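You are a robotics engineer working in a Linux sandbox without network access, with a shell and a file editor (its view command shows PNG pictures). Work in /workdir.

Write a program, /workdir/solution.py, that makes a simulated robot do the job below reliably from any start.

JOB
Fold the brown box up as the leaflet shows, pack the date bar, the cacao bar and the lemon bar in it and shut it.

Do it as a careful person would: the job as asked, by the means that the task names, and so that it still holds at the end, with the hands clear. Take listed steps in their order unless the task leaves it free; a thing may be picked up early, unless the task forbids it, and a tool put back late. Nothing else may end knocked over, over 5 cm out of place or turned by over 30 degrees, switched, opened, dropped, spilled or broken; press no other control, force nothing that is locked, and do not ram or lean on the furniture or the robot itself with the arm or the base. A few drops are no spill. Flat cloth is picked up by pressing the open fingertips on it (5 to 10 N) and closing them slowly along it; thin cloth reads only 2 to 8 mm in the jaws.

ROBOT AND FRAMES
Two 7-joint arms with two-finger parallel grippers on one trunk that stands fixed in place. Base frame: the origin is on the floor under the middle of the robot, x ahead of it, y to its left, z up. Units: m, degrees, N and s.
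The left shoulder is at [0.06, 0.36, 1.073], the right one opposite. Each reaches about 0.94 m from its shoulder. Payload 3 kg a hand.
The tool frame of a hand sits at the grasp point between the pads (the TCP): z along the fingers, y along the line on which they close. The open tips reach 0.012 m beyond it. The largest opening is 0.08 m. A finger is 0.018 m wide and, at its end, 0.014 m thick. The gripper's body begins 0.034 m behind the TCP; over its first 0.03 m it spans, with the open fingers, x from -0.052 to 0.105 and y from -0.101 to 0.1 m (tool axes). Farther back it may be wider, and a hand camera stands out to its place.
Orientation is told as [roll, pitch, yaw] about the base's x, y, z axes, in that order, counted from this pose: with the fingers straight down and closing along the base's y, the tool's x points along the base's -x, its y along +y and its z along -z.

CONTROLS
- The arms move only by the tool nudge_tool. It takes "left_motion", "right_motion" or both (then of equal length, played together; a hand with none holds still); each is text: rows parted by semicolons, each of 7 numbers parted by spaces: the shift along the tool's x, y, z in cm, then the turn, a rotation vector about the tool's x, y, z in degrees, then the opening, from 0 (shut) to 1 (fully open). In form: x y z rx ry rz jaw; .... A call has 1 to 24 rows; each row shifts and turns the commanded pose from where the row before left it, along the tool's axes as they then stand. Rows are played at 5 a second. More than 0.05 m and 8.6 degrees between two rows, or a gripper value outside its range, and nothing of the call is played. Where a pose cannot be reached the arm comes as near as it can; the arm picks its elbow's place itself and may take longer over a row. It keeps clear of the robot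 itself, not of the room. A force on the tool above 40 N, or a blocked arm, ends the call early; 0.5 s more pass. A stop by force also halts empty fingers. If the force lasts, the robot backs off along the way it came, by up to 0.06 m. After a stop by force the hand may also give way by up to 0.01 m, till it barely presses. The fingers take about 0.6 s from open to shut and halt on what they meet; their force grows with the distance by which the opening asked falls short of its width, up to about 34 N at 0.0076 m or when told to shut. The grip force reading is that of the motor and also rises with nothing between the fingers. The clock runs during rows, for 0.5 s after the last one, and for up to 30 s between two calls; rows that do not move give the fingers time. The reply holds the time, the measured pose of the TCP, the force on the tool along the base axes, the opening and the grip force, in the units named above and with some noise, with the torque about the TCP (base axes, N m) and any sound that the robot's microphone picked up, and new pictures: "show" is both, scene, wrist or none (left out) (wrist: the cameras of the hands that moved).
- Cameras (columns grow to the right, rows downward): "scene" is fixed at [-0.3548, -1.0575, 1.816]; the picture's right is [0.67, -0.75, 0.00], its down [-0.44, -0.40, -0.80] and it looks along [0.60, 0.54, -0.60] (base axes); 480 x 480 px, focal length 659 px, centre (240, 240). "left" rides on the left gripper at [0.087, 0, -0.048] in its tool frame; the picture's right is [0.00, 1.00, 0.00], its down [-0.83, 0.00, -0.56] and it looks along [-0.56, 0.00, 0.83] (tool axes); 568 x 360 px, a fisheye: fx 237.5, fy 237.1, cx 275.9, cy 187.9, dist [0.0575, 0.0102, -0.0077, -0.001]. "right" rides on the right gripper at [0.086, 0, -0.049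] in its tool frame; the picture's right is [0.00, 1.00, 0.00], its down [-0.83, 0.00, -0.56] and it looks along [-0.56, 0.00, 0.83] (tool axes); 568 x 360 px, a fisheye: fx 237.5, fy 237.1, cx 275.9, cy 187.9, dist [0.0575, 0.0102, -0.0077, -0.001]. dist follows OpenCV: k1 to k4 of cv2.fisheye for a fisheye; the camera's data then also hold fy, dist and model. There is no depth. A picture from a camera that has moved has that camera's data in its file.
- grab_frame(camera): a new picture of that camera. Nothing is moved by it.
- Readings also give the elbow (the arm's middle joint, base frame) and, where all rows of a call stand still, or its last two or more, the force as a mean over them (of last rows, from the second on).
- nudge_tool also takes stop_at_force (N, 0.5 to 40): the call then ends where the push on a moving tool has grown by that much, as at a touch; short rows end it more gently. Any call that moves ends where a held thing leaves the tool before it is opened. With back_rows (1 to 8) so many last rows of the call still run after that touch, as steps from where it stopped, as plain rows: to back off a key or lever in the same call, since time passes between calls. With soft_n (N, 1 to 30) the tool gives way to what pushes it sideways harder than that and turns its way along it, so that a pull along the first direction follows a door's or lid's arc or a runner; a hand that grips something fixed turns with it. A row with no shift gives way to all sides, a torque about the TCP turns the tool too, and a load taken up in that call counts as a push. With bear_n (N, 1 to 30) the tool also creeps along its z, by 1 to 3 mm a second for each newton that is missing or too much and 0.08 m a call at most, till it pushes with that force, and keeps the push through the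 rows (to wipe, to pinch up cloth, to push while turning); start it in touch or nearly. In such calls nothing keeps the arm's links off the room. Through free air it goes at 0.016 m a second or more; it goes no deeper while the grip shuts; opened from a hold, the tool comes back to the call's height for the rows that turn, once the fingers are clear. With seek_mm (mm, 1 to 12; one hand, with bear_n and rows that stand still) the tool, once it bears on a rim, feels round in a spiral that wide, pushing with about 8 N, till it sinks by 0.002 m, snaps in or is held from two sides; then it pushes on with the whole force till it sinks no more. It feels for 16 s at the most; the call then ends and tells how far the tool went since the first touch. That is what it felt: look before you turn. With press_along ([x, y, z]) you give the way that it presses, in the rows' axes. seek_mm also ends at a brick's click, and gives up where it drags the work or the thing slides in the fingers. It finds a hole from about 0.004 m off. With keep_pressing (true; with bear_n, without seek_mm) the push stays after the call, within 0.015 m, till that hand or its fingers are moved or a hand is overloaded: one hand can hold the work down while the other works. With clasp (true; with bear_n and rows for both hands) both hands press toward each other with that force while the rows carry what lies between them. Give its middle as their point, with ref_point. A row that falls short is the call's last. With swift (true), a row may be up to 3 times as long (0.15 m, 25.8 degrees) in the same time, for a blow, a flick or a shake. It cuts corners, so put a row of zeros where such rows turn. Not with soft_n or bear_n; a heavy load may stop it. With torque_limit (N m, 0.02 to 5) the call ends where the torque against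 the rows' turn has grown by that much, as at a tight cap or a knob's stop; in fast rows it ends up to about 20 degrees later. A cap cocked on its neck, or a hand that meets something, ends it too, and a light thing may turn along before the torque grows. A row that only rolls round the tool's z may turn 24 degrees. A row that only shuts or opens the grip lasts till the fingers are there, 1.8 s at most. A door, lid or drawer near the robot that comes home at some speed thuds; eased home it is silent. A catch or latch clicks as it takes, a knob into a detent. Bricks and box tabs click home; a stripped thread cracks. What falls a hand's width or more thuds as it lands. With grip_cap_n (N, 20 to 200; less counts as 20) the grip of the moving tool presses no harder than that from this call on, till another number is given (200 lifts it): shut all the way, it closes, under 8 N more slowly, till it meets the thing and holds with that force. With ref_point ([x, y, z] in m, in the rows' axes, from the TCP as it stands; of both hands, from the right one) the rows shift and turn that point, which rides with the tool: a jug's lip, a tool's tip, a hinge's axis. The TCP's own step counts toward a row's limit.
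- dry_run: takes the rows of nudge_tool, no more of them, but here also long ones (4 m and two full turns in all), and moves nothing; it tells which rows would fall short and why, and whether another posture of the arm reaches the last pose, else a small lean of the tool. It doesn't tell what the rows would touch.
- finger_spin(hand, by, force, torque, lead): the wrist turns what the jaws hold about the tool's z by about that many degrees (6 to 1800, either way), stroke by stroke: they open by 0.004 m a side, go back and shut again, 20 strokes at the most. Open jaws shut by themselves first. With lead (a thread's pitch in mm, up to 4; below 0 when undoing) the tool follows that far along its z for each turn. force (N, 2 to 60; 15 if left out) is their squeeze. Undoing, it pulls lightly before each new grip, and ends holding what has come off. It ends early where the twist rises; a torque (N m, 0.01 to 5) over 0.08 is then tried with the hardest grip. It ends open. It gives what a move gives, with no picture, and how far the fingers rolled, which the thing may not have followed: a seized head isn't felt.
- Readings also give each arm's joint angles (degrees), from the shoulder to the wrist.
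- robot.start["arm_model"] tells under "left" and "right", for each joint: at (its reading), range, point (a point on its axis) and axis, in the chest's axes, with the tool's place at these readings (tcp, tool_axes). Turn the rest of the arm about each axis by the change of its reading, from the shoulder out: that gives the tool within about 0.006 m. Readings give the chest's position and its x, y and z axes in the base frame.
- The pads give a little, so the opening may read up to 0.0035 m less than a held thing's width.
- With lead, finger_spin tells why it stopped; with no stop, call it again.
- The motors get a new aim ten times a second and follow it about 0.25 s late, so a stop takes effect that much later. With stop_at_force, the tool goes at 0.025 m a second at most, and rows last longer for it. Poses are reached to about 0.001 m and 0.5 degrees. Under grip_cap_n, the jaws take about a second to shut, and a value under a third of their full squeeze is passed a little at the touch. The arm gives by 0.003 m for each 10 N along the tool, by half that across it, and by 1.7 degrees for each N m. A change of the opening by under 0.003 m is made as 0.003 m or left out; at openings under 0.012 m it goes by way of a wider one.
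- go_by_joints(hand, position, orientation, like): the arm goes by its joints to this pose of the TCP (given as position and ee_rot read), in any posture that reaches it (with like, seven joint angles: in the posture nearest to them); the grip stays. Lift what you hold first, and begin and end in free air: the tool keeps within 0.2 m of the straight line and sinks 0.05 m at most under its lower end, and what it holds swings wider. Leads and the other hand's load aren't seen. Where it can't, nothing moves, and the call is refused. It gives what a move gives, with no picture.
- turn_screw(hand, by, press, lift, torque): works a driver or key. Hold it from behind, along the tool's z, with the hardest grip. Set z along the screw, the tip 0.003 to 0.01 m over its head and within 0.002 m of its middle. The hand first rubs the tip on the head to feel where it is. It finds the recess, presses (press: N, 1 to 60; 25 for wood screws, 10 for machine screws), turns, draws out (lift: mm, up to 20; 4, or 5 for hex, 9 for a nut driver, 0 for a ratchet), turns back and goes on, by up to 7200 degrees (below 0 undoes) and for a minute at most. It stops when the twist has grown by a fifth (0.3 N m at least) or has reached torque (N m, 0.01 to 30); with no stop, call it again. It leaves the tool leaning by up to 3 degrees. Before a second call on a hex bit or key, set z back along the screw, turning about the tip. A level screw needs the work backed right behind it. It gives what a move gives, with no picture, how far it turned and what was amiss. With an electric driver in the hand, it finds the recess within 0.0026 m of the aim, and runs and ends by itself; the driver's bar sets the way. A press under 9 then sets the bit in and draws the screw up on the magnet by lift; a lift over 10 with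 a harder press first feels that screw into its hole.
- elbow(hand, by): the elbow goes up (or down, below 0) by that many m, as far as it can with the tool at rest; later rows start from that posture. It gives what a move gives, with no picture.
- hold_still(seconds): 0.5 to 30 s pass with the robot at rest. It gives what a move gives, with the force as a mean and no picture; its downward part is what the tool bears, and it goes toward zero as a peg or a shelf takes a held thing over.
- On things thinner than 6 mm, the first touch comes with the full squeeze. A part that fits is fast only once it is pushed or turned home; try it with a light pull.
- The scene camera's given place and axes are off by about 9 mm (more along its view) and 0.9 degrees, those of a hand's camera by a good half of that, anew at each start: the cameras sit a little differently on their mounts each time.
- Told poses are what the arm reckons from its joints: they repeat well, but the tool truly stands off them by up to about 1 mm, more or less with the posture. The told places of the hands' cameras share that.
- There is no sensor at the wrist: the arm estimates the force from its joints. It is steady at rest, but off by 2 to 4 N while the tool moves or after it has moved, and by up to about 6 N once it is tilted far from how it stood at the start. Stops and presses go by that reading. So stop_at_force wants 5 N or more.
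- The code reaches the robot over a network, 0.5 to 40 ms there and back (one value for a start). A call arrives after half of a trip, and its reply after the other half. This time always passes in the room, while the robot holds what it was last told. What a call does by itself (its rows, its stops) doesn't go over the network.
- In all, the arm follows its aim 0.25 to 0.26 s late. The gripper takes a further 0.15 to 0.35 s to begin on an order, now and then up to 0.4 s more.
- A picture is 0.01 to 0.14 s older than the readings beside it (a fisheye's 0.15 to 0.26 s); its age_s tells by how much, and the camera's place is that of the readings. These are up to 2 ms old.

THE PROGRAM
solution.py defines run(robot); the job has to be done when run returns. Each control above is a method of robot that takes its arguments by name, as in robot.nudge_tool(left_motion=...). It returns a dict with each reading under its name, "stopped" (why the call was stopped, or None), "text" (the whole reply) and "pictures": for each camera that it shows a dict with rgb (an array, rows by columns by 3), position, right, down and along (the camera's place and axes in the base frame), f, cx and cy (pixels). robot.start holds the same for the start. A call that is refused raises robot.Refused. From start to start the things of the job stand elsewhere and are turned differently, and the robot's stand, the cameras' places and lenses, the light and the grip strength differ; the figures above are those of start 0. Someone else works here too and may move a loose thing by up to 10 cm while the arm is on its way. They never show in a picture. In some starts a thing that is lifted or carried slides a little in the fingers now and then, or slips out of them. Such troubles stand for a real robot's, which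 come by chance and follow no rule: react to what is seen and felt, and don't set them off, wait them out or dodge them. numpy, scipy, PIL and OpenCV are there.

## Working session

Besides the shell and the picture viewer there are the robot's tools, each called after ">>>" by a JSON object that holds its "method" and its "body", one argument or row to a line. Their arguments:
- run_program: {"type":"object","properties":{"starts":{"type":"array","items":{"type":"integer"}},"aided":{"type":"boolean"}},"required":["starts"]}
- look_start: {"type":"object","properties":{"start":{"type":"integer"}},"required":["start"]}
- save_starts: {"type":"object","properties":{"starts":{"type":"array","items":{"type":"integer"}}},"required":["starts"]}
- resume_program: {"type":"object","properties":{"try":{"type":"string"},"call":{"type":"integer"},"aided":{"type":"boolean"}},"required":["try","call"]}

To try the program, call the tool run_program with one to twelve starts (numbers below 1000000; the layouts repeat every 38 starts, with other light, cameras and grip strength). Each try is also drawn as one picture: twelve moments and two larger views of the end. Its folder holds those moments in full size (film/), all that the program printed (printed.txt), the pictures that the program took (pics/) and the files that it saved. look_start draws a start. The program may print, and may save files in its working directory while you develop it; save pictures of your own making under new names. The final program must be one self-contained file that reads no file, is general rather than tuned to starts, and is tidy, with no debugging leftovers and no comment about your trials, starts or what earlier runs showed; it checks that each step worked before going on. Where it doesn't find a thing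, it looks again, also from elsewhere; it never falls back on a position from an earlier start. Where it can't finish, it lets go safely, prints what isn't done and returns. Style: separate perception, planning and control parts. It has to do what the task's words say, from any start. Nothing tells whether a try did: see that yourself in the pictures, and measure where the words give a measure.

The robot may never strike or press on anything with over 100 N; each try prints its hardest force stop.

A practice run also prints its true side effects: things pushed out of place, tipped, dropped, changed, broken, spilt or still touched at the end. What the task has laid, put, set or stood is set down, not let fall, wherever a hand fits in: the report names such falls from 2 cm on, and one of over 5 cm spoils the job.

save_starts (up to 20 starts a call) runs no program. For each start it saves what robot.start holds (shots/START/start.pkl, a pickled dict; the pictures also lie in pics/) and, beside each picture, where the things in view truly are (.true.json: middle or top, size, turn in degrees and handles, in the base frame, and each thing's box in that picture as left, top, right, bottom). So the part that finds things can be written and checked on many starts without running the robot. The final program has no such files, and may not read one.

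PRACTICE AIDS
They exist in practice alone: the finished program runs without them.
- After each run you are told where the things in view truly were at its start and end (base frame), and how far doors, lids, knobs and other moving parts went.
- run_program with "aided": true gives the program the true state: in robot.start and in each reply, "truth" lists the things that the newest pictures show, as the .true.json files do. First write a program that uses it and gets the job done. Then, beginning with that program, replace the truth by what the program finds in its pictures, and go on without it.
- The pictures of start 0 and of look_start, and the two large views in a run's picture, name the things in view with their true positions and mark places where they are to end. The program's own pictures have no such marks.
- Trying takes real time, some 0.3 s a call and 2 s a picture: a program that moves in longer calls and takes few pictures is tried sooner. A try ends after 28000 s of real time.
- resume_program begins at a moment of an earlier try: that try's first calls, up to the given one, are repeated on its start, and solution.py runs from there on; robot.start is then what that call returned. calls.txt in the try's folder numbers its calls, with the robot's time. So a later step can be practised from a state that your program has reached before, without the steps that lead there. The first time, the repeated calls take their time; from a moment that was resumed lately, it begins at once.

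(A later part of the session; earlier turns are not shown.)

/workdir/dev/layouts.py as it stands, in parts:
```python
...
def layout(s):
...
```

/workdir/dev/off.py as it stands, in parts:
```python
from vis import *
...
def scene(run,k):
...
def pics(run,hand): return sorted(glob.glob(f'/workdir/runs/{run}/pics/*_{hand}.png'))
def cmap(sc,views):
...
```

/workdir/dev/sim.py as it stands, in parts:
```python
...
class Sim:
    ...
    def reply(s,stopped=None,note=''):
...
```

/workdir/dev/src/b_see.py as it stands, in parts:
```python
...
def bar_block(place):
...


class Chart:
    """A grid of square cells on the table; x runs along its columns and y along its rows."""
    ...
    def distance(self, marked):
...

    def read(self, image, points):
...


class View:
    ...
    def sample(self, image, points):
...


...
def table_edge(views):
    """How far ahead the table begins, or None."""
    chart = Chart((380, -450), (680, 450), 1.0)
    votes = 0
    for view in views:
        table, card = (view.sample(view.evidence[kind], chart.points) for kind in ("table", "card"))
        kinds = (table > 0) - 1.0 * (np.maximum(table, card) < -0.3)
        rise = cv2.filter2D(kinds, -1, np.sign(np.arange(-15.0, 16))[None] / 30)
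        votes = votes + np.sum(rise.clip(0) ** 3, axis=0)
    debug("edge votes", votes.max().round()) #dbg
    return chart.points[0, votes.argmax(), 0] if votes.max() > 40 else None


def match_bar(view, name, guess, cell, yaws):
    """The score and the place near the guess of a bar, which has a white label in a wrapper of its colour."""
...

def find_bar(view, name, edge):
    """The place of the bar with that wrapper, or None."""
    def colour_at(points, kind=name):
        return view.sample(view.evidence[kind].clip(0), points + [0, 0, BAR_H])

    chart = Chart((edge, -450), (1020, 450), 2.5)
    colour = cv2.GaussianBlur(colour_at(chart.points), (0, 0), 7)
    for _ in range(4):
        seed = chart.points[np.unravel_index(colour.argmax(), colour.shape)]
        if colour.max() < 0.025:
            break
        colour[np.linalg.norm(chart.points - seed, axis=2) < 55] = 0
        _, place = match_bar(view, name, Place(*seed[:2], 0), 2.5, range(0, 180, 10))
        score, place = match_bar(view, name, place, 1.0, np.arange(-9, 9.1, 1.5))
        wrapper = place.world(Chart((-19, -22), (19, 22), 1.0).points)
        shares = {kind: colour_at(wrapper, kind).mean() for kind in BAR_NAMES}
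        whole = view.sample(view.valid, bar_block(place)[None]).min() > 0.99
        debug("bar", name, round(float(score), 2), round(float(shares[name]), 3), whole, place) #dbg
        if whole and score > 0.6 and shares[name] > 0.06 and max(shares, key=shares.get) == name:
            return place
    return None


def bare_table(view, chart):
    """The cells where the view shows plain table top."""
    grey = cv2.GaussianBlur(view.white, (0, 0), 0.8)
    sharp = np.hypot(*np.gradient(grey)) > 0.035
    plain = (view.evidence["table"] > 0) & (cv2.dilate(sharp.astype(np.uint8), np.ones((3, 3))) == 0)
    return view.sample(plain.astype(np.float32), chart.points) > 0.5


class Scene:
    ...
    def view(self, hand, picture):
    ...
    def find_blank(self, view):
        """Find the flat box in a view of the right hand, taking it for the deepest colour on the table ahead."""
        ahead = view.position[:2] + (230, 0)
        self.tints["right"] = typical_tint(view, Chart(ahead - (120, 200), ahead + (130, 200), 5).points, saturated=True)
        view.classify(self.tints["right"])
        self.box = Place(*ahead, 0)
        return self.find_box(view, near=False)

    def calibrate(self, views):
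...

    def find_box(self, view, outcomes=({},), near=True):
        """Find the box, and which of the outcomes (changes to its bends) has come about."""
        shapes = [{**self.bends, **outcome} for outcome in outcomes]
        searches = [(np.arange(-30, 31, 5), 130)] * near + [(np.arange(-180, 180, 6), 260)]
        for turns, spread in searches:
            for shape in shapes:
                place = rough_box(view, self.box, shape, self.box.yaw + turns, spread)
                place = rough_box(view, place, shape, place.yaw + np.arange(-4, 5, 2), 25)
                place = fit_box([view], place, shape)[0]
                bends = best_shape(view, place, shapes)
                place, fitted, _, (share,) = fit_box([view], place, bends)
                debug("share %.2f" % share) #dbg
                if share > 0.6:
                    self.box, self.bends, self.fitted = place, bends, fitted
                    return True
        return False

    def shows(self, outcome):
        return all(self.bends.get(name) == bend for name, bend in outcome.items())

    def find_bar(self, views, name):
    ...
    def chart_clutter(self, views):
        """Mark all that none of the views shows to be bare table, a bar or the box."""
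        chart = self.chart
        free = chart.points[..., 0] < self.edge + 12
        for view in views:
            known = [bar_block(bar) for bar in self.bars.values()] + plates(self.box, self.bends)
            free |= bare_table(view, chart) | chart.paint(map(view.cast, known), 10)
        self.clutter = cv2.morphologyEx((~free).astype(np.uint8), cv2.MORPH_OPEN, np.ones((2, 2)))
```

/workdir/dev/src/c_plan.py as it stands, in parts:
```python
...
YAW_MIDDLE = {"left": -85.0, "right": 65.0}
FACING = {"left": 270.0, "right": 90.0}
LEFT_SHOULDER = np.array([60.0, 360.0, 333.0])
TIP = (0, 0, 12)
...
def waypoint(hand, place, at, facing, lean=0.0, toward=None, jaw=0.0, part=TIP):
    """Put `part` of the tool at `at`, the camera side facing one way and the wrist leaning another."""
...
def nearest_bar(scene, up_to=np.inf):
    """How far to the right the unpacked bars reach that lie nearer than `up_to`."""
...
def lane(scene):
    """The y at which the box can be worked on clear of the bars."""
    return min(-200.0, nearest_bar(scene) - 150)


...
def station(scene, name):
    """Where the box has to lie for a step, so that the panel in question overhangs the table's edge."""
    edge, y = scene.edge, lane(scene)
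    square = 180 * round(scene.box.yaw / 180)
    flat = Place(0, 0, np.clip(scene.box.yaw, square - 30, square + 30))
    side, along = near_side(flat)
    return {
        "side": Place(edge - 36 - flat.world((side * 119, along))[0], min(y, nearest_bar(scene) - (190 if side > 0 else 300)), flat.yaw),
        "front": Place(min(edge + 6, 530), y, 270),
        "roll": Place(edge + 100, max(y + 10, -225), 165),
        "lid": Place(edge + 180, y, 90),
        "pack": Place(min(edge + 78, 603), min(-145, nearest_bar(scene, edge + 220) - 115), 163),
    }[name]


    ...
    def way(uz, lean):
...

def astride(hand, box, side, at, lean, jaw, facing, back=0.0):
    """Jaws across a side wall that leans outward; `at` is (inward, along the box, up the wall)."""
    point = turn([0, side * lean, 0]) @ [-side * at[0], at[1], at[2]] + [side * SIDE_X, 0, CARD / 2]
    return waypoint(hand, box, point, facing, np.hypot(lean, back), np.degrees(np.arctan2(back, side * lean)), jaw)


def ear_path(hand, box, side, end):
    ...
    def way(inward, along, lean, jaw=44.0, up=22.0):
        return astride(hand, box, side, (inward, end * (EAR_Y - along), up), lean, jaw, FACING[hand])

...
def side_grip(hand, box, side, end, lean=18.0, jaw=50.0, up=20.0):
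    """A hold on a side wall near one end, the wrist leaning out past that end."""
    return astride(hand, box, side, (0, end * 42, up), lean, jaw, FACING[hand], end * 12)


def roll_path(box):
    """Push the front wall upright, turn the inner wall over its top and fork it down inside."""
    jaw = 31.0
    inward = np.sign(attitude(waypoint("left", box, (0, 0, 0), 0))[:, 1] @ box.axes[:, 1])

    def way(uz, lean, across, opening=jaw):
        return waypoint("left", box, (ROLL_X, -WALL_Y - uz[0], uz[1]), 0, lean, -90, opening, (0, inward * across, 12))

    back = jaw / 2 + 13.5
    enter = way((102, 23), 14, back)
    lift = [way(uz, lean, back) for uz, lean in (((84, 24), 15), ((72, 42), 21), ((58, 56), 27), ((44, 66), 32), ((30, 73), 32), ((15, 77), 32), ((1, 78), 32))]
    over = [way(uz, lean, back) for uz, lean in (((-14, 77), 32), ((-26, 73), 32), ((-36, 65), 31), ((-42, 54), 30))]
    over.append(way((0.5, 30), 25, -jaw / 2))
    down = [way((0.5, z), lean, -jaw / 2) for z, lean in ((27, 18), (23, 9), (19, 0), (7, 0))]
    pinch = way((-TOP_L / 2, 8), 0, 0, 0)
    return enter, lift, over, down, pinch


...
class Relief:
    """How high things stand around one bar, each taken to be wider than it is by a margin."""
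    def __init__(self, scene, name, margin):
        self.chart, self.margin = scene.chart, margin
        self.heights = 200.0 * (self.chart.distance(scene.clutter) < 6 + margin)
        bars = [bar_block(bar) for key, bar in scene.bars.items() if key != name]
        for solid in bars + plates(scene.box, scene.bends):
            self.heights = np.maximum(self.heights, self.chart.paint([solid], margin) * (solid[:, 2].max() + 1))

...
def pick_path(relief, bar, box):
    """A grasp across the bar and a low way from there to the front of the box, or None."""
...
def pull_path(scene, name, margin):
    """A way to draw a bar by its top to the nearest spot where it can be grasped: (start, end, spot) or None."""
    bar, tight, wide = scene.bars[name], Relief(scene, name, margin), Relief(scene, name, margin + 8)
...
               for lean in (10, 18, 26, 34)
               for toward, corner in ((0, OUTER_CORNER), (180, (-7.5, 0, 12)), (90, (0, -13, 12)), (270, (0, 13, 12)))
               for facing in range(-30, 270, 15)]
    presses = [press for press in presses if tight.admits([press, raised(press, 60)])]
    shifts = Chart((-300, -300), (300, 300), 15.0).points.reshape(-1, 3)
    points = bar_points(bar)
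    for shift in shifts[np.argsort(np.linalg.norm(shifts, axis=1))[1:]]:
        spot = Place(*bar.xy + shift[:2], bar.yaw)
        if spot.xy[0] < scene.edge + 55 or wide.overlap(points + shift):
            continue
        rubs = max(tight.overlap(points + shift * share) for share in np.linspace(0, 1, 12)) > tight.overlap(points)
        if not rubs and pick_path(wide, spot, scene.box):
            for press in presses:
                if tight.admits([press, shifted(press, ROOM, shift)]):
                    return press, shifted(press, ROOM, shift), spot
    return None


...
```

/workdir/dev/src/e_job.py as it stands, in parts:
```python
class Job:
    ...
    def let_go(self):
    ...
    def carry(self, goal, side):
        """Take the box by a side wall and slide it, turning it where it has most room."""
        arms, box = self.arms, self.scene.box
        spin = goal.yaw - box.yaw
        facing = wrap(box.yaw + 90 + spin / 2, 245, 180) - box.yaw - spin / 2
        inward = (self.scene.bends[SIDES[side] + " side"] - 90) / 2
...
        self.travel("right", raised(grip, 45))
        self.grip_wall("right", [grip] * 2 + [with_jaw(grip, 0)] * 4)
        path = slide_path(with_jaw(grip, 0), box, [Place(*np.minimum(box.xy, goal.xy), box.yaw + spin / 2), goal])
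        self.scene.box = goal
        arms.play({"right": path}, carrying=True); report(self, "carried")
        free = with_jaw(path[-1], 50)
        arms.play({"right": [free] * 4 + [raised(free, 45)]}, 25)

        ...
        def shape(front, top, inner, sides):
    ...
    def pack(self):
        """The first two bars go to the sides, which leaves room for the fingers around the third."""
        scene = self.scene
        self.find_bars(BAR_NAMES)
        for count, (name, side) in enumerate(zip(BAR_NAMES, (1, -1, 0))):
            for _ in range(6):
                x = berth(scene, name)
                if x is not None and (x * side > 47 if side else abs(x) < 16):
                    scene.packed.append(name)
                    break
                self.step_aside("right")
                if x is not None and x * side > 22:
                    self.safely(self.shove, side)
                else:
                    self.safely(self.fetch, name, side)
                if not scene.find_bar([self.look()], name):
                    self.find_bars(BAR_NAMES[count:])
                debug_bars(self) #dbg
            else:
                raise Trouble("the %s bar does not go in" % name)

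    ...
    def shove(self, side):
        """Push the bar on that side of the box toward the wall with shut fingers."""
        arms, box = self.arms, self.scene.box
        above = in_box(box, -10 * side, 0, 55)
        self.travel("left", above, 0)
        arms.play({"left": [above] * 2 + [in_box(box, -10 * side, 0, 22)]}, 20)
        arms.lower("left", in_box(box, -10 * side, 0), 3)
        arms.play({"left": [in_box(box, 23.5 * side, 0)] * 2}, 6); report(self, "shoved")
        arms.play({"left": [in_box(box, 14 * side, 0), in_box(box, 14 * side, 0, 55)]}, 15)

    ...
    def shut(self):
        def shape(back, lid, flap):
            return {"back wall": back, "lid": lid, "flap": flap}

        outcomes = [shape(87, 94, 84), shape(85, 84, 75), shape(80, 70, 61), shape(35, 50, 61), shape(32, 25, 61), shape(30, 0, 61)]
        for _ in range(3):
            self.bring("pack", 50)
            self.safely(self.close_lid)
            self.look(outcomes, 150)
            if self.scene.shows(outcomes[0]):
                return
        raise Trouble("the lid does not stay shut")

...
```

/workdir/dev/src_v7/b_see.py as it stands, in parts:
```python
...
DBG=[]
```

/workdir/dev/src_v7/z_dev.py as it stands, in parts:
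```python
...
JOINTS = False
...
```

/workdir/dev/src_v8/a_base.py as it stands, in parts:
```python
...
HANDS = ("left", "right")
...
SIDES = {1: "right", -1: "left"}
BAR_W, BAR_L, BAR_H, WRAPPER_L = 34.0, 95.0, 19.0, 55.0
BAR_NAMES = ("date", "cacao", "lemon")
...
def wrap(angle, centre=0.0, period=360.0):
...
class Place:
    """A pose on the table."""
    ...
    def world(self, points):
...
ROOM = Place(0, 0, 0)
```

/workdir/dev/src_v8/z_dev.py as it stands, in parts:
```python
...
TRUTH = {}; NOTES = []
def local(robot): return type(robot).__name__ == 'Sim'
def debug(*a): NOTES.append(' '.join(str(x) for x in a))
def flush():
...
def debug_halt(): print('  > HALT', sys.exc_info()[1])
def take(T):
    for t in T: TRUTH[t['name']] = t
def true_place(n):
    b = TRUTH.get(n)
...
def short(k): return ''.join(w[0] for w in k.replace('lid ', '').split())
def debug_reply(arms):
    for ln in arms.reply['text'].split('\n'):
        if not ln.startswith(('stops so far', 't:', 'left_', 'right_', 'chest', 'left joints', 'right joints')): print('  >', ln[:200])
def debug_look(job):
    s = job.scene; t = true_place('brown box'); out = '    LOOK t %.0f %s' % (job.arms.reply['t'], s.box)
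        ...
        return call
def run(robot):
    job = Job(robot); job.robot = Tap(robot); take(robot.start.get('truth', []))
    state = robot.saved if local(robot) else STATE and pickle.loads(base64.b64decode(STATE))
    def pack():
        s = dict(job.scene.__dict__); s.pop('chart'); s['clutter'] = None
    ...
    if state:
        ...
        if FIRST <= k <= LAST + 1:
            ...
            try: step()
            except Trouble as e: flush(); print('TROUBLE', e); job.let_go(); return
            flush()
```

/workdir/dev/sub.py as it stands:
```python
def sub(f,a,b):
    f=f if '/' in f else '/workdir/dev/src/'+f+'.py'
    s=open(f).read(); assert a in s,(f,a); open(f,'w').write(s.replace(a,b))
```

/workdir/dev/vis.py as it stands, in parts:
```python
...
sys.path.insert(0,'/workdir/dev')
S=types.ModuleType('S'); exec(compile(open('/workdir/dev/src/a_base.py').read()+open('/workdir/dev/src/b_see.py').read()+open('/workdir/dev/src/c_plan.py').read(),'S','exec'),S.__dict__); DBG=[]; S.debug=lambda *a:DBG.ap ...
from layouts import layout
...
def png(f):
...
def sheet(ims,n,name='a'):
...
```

```bash
cd /workdir/dev; cat > /tmp/p.py <<'EOF'
import sys; sys.path.insert(0,'/workdir/dev')
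from sub import sub
sub('b_see','(label - rim) * KW, (around - rest) * KT]','0.7 * (label - rim), 0.3 * (around - rest)]')
sub('b_see','''        debug("bar", name, round(float(score), 2), round(float(shares[name]), 3), whole, place) #dbg
        if whole and score > 0.6 and shares[name] > 0.06 and max(shares, key=shares.get) == name:
''','''        ground = np.maximum(view.evidence["table"], view.evidence["card"])
        lying = np.mean(view.sample(ground, place.world(Chart((-45, -70), (45, 70), 3.0).points)) > 0)
        debug("bar", name, round(float(score), 2), round(float(shares[name]), 3), whole, place, round(float(lying), 2)) #dbg
        if whole and lying > 0.3 and score > 0.7 and shares[name] > 0.06 and max(shares, key=shares.get) == name:
''')
EOF
python3 /tmp/p.py; cat > t.py <<'EOF'
from off import *
import re,sys
good=[];bad=[];E=[]
for s in (1,3,11,37,13,8):
    run='030_start%d'%s; sc=scene(run,1); B=layout(s)[1]
    for p in pics(run,'left')[3:6]:
        v=sc.view('left',png(p))
        for n in S.BAR_NAMES:
            DBG.clear(); b=S.find_bar(v,n,530)
            if b is not None: E.append([*(b.xy-B[n][:2]),S.wrap(b.yaw-B[n][2],0,180)])
            for d in DBG:
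                if d[4]: (good if np.linalg.norm(d[5].xy-B[n][:2])<8 else bad).append((d[2],d[3],d[6]))
E=np.array(E); print(len(E),np.abs(E).mean(0).round(2),np.abs(E).max(0)); print(np.min(good,0),sorted(bad)[::-1][:8])
for run,k,T in (('030_start3',-2,dict(date=(552,-145,159),cacao=(657,-177,167),lemon=(604,-161,163))),('030_start37',-1,dict(date=(553,-130,165),cacao=(656,-164,161)))):
    v=scene(run,8).view('right',png(pics(run,'right')[k]))
    for n,t in T.items():
        DBG.clear(); b=S.find_bar(v,n,530); print(n,DBG[-1][2:],end=' | ')
EOF
python3 t.py
```

```text
40 [ 4.09 30.62  3.05] [ 74.5 598.5  32. ]
[0.94  0.122 0.73 ] [(0.93, 0.129, 0.65), (0.88, 0.162, 0.62), (0.74, 0.005, 0.66), (0.48, 0.056, 0.98), (0.35, 0.146, 0.3), (0.26, 0.009, 0.9), (0.22, 0.023, 0.68), (0.22, 0.001, 0.96)]
date (1.42, 0.339, np.True_, (550.0, -147.0, 158.5 deg), 0.56) | cacao (1.01, 0.271, np.True_, (655.5, -179.5, 168.5 deg), 0.81) | lemon (1.09, 0.283, np.True_, (602.5, -165.5, 163.0 deg), 0.76) | date (1.39, 0.352, np.True_, (553.0, -128.5, 166.0 deg), 0.56) | cacao (1.07, 0.29, np.True_, (657.5, -164.0, 161.5 deg), 0.85) | 
```

```bash
cd /workdir/dev; cat > /tmp/p.py <<'EOF'
import sys,re; sys.path.insert(0,'/workdir/dev')
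from sub import sub
s=open('src/b_see.py').read()
a=s.index('def find_bar(view'); b=s.index('def bare_table')
s=s[:a]+'''def bar_candidates(view, name, edge):
    """The score and the place of each thing in the view that looks like the bar with that wrapper."""
    def colour_at(points, kind=name):
        return view.sample(view.evidence[kind].clip(0), points + [0, 0, BAR_H])

    chart = Chart((edge, -350), (1020, 400), 2.5)
    colour = cv2.GaussianBlur(colour_at(chart.points), (0, 0), 7)
    for _ in range(4):
        seed = chart.points[np.unravel_index(colour.argmax(), colour.shape)]
        if colour.max() < 0.025:
            break
        colour[np.linalg.norm(chart.points - seed, axis=2) < 55] = 0
        _, place = match_bar(view, name, Place(*seed[:2], 0), 2.5, range(0, 180, 10))
        score, place = match_bar(view, name, place, 1.0, np.arange(-9, 9.1, 1.5))
        wrapper = place.world(Chart((-19, -22), (19, 22), 1.0).points)
        shares = {kind: colour_at(wrapper, kind).mean() for kind in BAR_NAMES}
        whole = view.sample(view.valid, bar_block(place)[None]).min() > 0.99
        if whole and score > 0.5: debug(name[0], round(float(score), 2), round(float(shares[name]), 2), place) #dbg
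        if whole and score > 0.7 and shares[name] > 0.06 and max(shares, key=shares.get) == name:
            yield score, place


'''+s[b:]
open('src/b_see.py','w').write(s)
sub('b_see','''        for view in views:
            place = find_bar(view, name, self.edge)
            if place is not None:
                self.bars[name] = place
                return True
        return False
''','''        candidates = [found for view in views for found in bar_candidates(view, name, self.edge)]
        if candidates:
            self.bars[name] = max(candidates, key=lambda found: found[0])[1]
        return bool(candidates)
''')
sub('b_see','''        self.clutter = cv2.morphologyEx((~free).astype(np.uint8), cv2.MORPH_OPEN, np.ones((2, 2)))
''','''        marked = cv2.morphologyEx((~free).astype(np.uint8), cv2.MORPH_OPEN, np.ones((2, 2)))
        _, labels, stats, _ = cv2.connectedComponentsWithStats(marked)
        marked[stats[labels, cv2.CC_STAT_AREA] < 25] = 0
        self.clutter = chart.distance(chart.distance(marked) > 36) > 36
''')
sub('b_see','''        return self.find_box(view, near=False)
''','''        return self.find_box(view, near=False, least=0.5)
''')
sub('b_see','''    def find_box(self, view, outcomes=({},), near=True):''','''    def find_box(self, view, outcomes=({},), near=True, least=0.72):''')
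sub('b_see','if share > 0.6:','if share > least:')
sub('b_see','''        return all(self.bends.get(name) == bend for name, bend in outcome.items())''','''        return all(self.bends.get(name) == bend and self.fitted[name] > bend - 9 for name, bend in outcome.items())''')

sub('c_plan','''FACING = {"left": 270.0, "right": 90.0}
''','')
sub('c_plan','''def astride(hand, box, side, at, lean, jaw, facing, back=0.0):
    """Jaws across a side wall that leans outward; `at` is (inward, along the box, up the wall)."""
''','''def astride(hand, box, side, at, lean, jaw, back=0.0, spin=0.0):
    """Jaws across a side wall that leans outward, ready for a spin; `at` is (inward, along the box, up the wall)."""
    facing = wrap(box.yaw + 90 + spin / 2, 235, 180) - box.yaw - spin / 2
''')
sub('c_plan','up), lean, jaw, FACING[hand])','up), lean, jaw)')
sub('c_plan','lean, jaw, FACING[hand], end * 12)','lean, jaw, end * 12)')
sub('c_plan','''    return min(-200.0, nearest_bar(scene) - 150)''','''    return min(-200.0, nearest_bar(scene) - 150, nearest_bar(scene, scene.edge + 160) - 200)''')
sub('c_plan','''min(y, nearest_bar(scene) - (190 if side > 0 else 300))''','''min(-200, nearest_bar(scene) - (190 if side > 0 else 300))''')
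sub('c_plan','''    enter = way((102, 23), 14, back)
    lift = [way(uz, lean, back) for uz, lean in (((84, 24), 15), ((72, 42), 21),''','''    enter = way((102, 37), 10, back)
    lift = [way(uz, lean, back) for uz, lean in (((84, 38), 12), ((72, 44), 17),''')
sub('c_plan','''    presses = [waypoint("left", ROOM, (*bar.xy, BAR_H - 3), facing, lean, facing + toward, part=corner)
               for lean in (10, 18, 26, 34)
''','''    presses = [waypoint("left", ROOM, bar.world((0, along, BAR_H - 3)), facing, lean, facing + toward, part=corner)
               for along in (0, -22, 22) for lean in (10, 18, 26, 34)
''')
sub('c_plan','self.chart.distance(scene.clutter)','self.chart.distance(scene.clutter)')
sub('e_job','''        facing = wrap(box.yaw + 90 + spin / 2, 245, 180) - box.yaw - spin / 2
        inward = (self.scene.bends[SIDES[side] + " side"] - 90) / 2
        grip = astride("right", box, side, (inward, 10, 36 if self.scene.packed else 20), 0, 56, facing)
''','''        grip = astride("right", box, side, (0, 10, 36 if self.scene.packed else 20), 0, 56, spin=spin)
''')
sub('e_job','23.5 * side','22 * side')
sub('e_job','x * side > 47','x * side > 46')
sub('e_job','''        outcomes = [shape(87, 94, 84), shape(85, 84, 75), shape(80, 70, 61), shape(35, 50, 61), shape(32, 25, 61), shape(30, 0, 61)]
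''','''        outcomes = [shape(87, 94, 84), shape(85, 84, 75), shape(80, 70, 61)]
        outcomes += [shape(back, lid, 61) for lid in (50, 25, 0) for back in (32, 47)]
''')
# dev log
s=open('src/z_dev.py').read()
s=s.replace('''def debug(*a):''','''import builtins
LOG = None
def print(*a): builtins.print(*a, file=LOG or sys.stdout, flush=True)
def debug(*a):''')
s=s.replace('''def debug_reply(arms):
''','''def debug_reply(arms):
    if LOG: JOINTS.write('%.1f %s\\n' % (arms.reply['t'], ' '.join('%g' % v for k in ('_joint angles', '_contact_force') for h in HANDS for v in arms.reply[h + k]))); JOINTS.flush()
''')
s=s.replace('''def run(robot):
''','''def run(robot):
    global LOG, JOINTS
    if not local(robot): LOG = open('log.txt', 'w'); JOINTS = open('joints.txt', 'w')
''')
s=s.replace('''print('TROUBLE', e); job.let_go(); return
            flush()''','''print('TROUBLE', e); builtins.print('TROUBLE', k, e); job.let_go(); return
            flush()''')
s=s.replace('''def take(T):
    for t in T:''','''def take(T):
    for k in [k for k in TRUTH if k.startswith('brown box ')]: del TRUTH[k]
    for t in T:''')
s=s.replace("[:600]","[:900]")
open('src/z_dev.py','w').write(s)
EOF
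python3 /tmp/p.py; cat > t.py <<'EOF'
from off import *
import time
out=[]
for s,sl in ((8,slice(-3,None)),(37,slice(6,9)),(11,slice(-3,None)),(13,slice(3,6))):
    run='030_start%d'%s; sc=scene(run,8 if s!=13 else 1); sc.packed=[]
    views=[sc.view('left',png(p)) for p in pics(run,'left')[sl]]
    t=time.time()
    for n in S.BAR_NAMES: sc.find_bar(views,n)
    sc.chart_clutter(views); out.append(cmap(sc,views)); print(s,sc.bars,round(time.time()-t,1))
    sc.bends=scene('030_start8',8).bends; sc.box=S.station(sc,'pack')
    for n in S.BAR_NAMES:
        t=time.time(); p=S.pick_path(S.Relief(sc,n,4),sc.bars[n],sc.box)
        if p is None:
            m=4; q=S.pull_path(sc,n,4)
            if q is None: m=1; q=S.pull_path(sc,n,1)
            print('  ',n,'pull',m,q and (q[0].round(),q[2]),round(time.time()-t,1))
        del sc.bars[n]
sheet([cv2.resize(i,None,fx=.75,fy=.75) for i in out],4)
EOF
python3 t.py
```

```text
8 {'date': (659.5, 156.0, 21.5 deg), 'cacao': (787.5, 49.5, 77.0 deg), 'lemon': (910.5, 132.5, 137.0 deg)} 9.0
   date pull 4 (array([662., 151.,  29., -60.,  -9.,  -5.,   0.]), (629.5, 156.0, 21.5 deg)) 0.7
   cacao pull 4 (array([788.,  44.,  29., -90., -10.,   0.,   0.]), (772.5, 64.5, 77.0 deg)) 0.6
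   lemon pull 1 (array([895., 117.,  30., -15.,  -9., -33.,   0.]), (805.5, 147.5, 137.0 deg)) 2.9
37 {'date': (611.0, 65.5, 50.0 deg), 'cacao': (712.5, 156.0, 157.0 deg), 'lemon': (868.0, 187.5, 110.0 deg)} 8.5
   cacao pull 4 (array([716., 160.,  29.,  45.,   7.,  -7.,   0.]), (712.5, 126.0, 157.0 deg)) 0.7
   lemon pull 1 None 3.7
11 {'date': (850.5, 137.5, 147.0 deg), 'cacao': (628.5, 211.5, 65.5 deg), 'lemon': (851.5, 259.0, 79.0 deg)} 9.9
   date pull 4 (array([853., 135.,  30., -45., -13., -13.,   0.]), (790.5, 137.5, 147.0 deg)) 0.6
   lemon pull 4 (array([855., 263.,  29.,  45.,   7.,  -7.,   0.]), (821.5, 229.0, 79.0 deg)) 0.6
13 {'date': (597.5, -36.5, 76.0 deg), 'cacao': (868.0, 85.0, 74.0 deg), 'lemon': (718.5, 5.5, 9.0 deg)} 9.7
   cacao pull 1 None 3.1
```

View /workdir/dev/v/a.png

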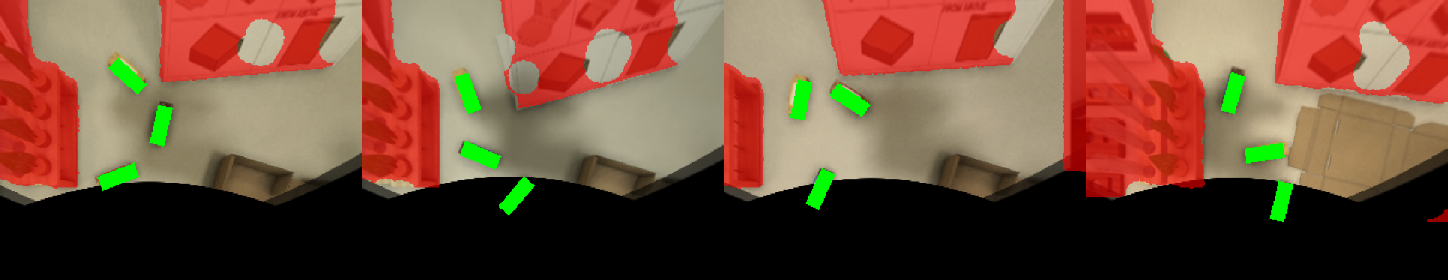

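```bash
cd /workdir; ls; ls dev dev/src; wc -l dev/src/*; ls runs | tail -10
```

```text
dev
pics
runs
shots
solution.py
start0
dev:
cam.py
col.py
col2.py
dill_lite.py
e1.py
e2.py
e3.py
e4.py
e5.py
film.py
gap.py
kin.py
lay.py
layouts.py
lib0.py
lib1.py
loc.py
off.py
reach.py
sim.py
sim_v1.py
src
src_v1
src_v2
src_v3
src_v4
src_v5
src_v6
src_v7
src_v8
sub.py
t.py
top.py
v
vis.py
x1.py
x2.py
x3.py

dev/src:
a_base.py
b_aid.py
b_see.py
c_plan.py
d_ctrl.py
e_job.py
z_dev.py
   74 dev/src/a_base.py
   20 dev/src/b_aid.py
  425 dev/src/b_see.py
  339 dev/src/c_plan.py
  105 dev/src/d_ctrl.py
  471 dev/src/e_job.py
   81 dev/src/z_dev.py
 1515 total
026_start9
027_start1
028_start1
029_start1
030_start1
030_start11
030_start13
030_start3
030_start37
030_start8
```

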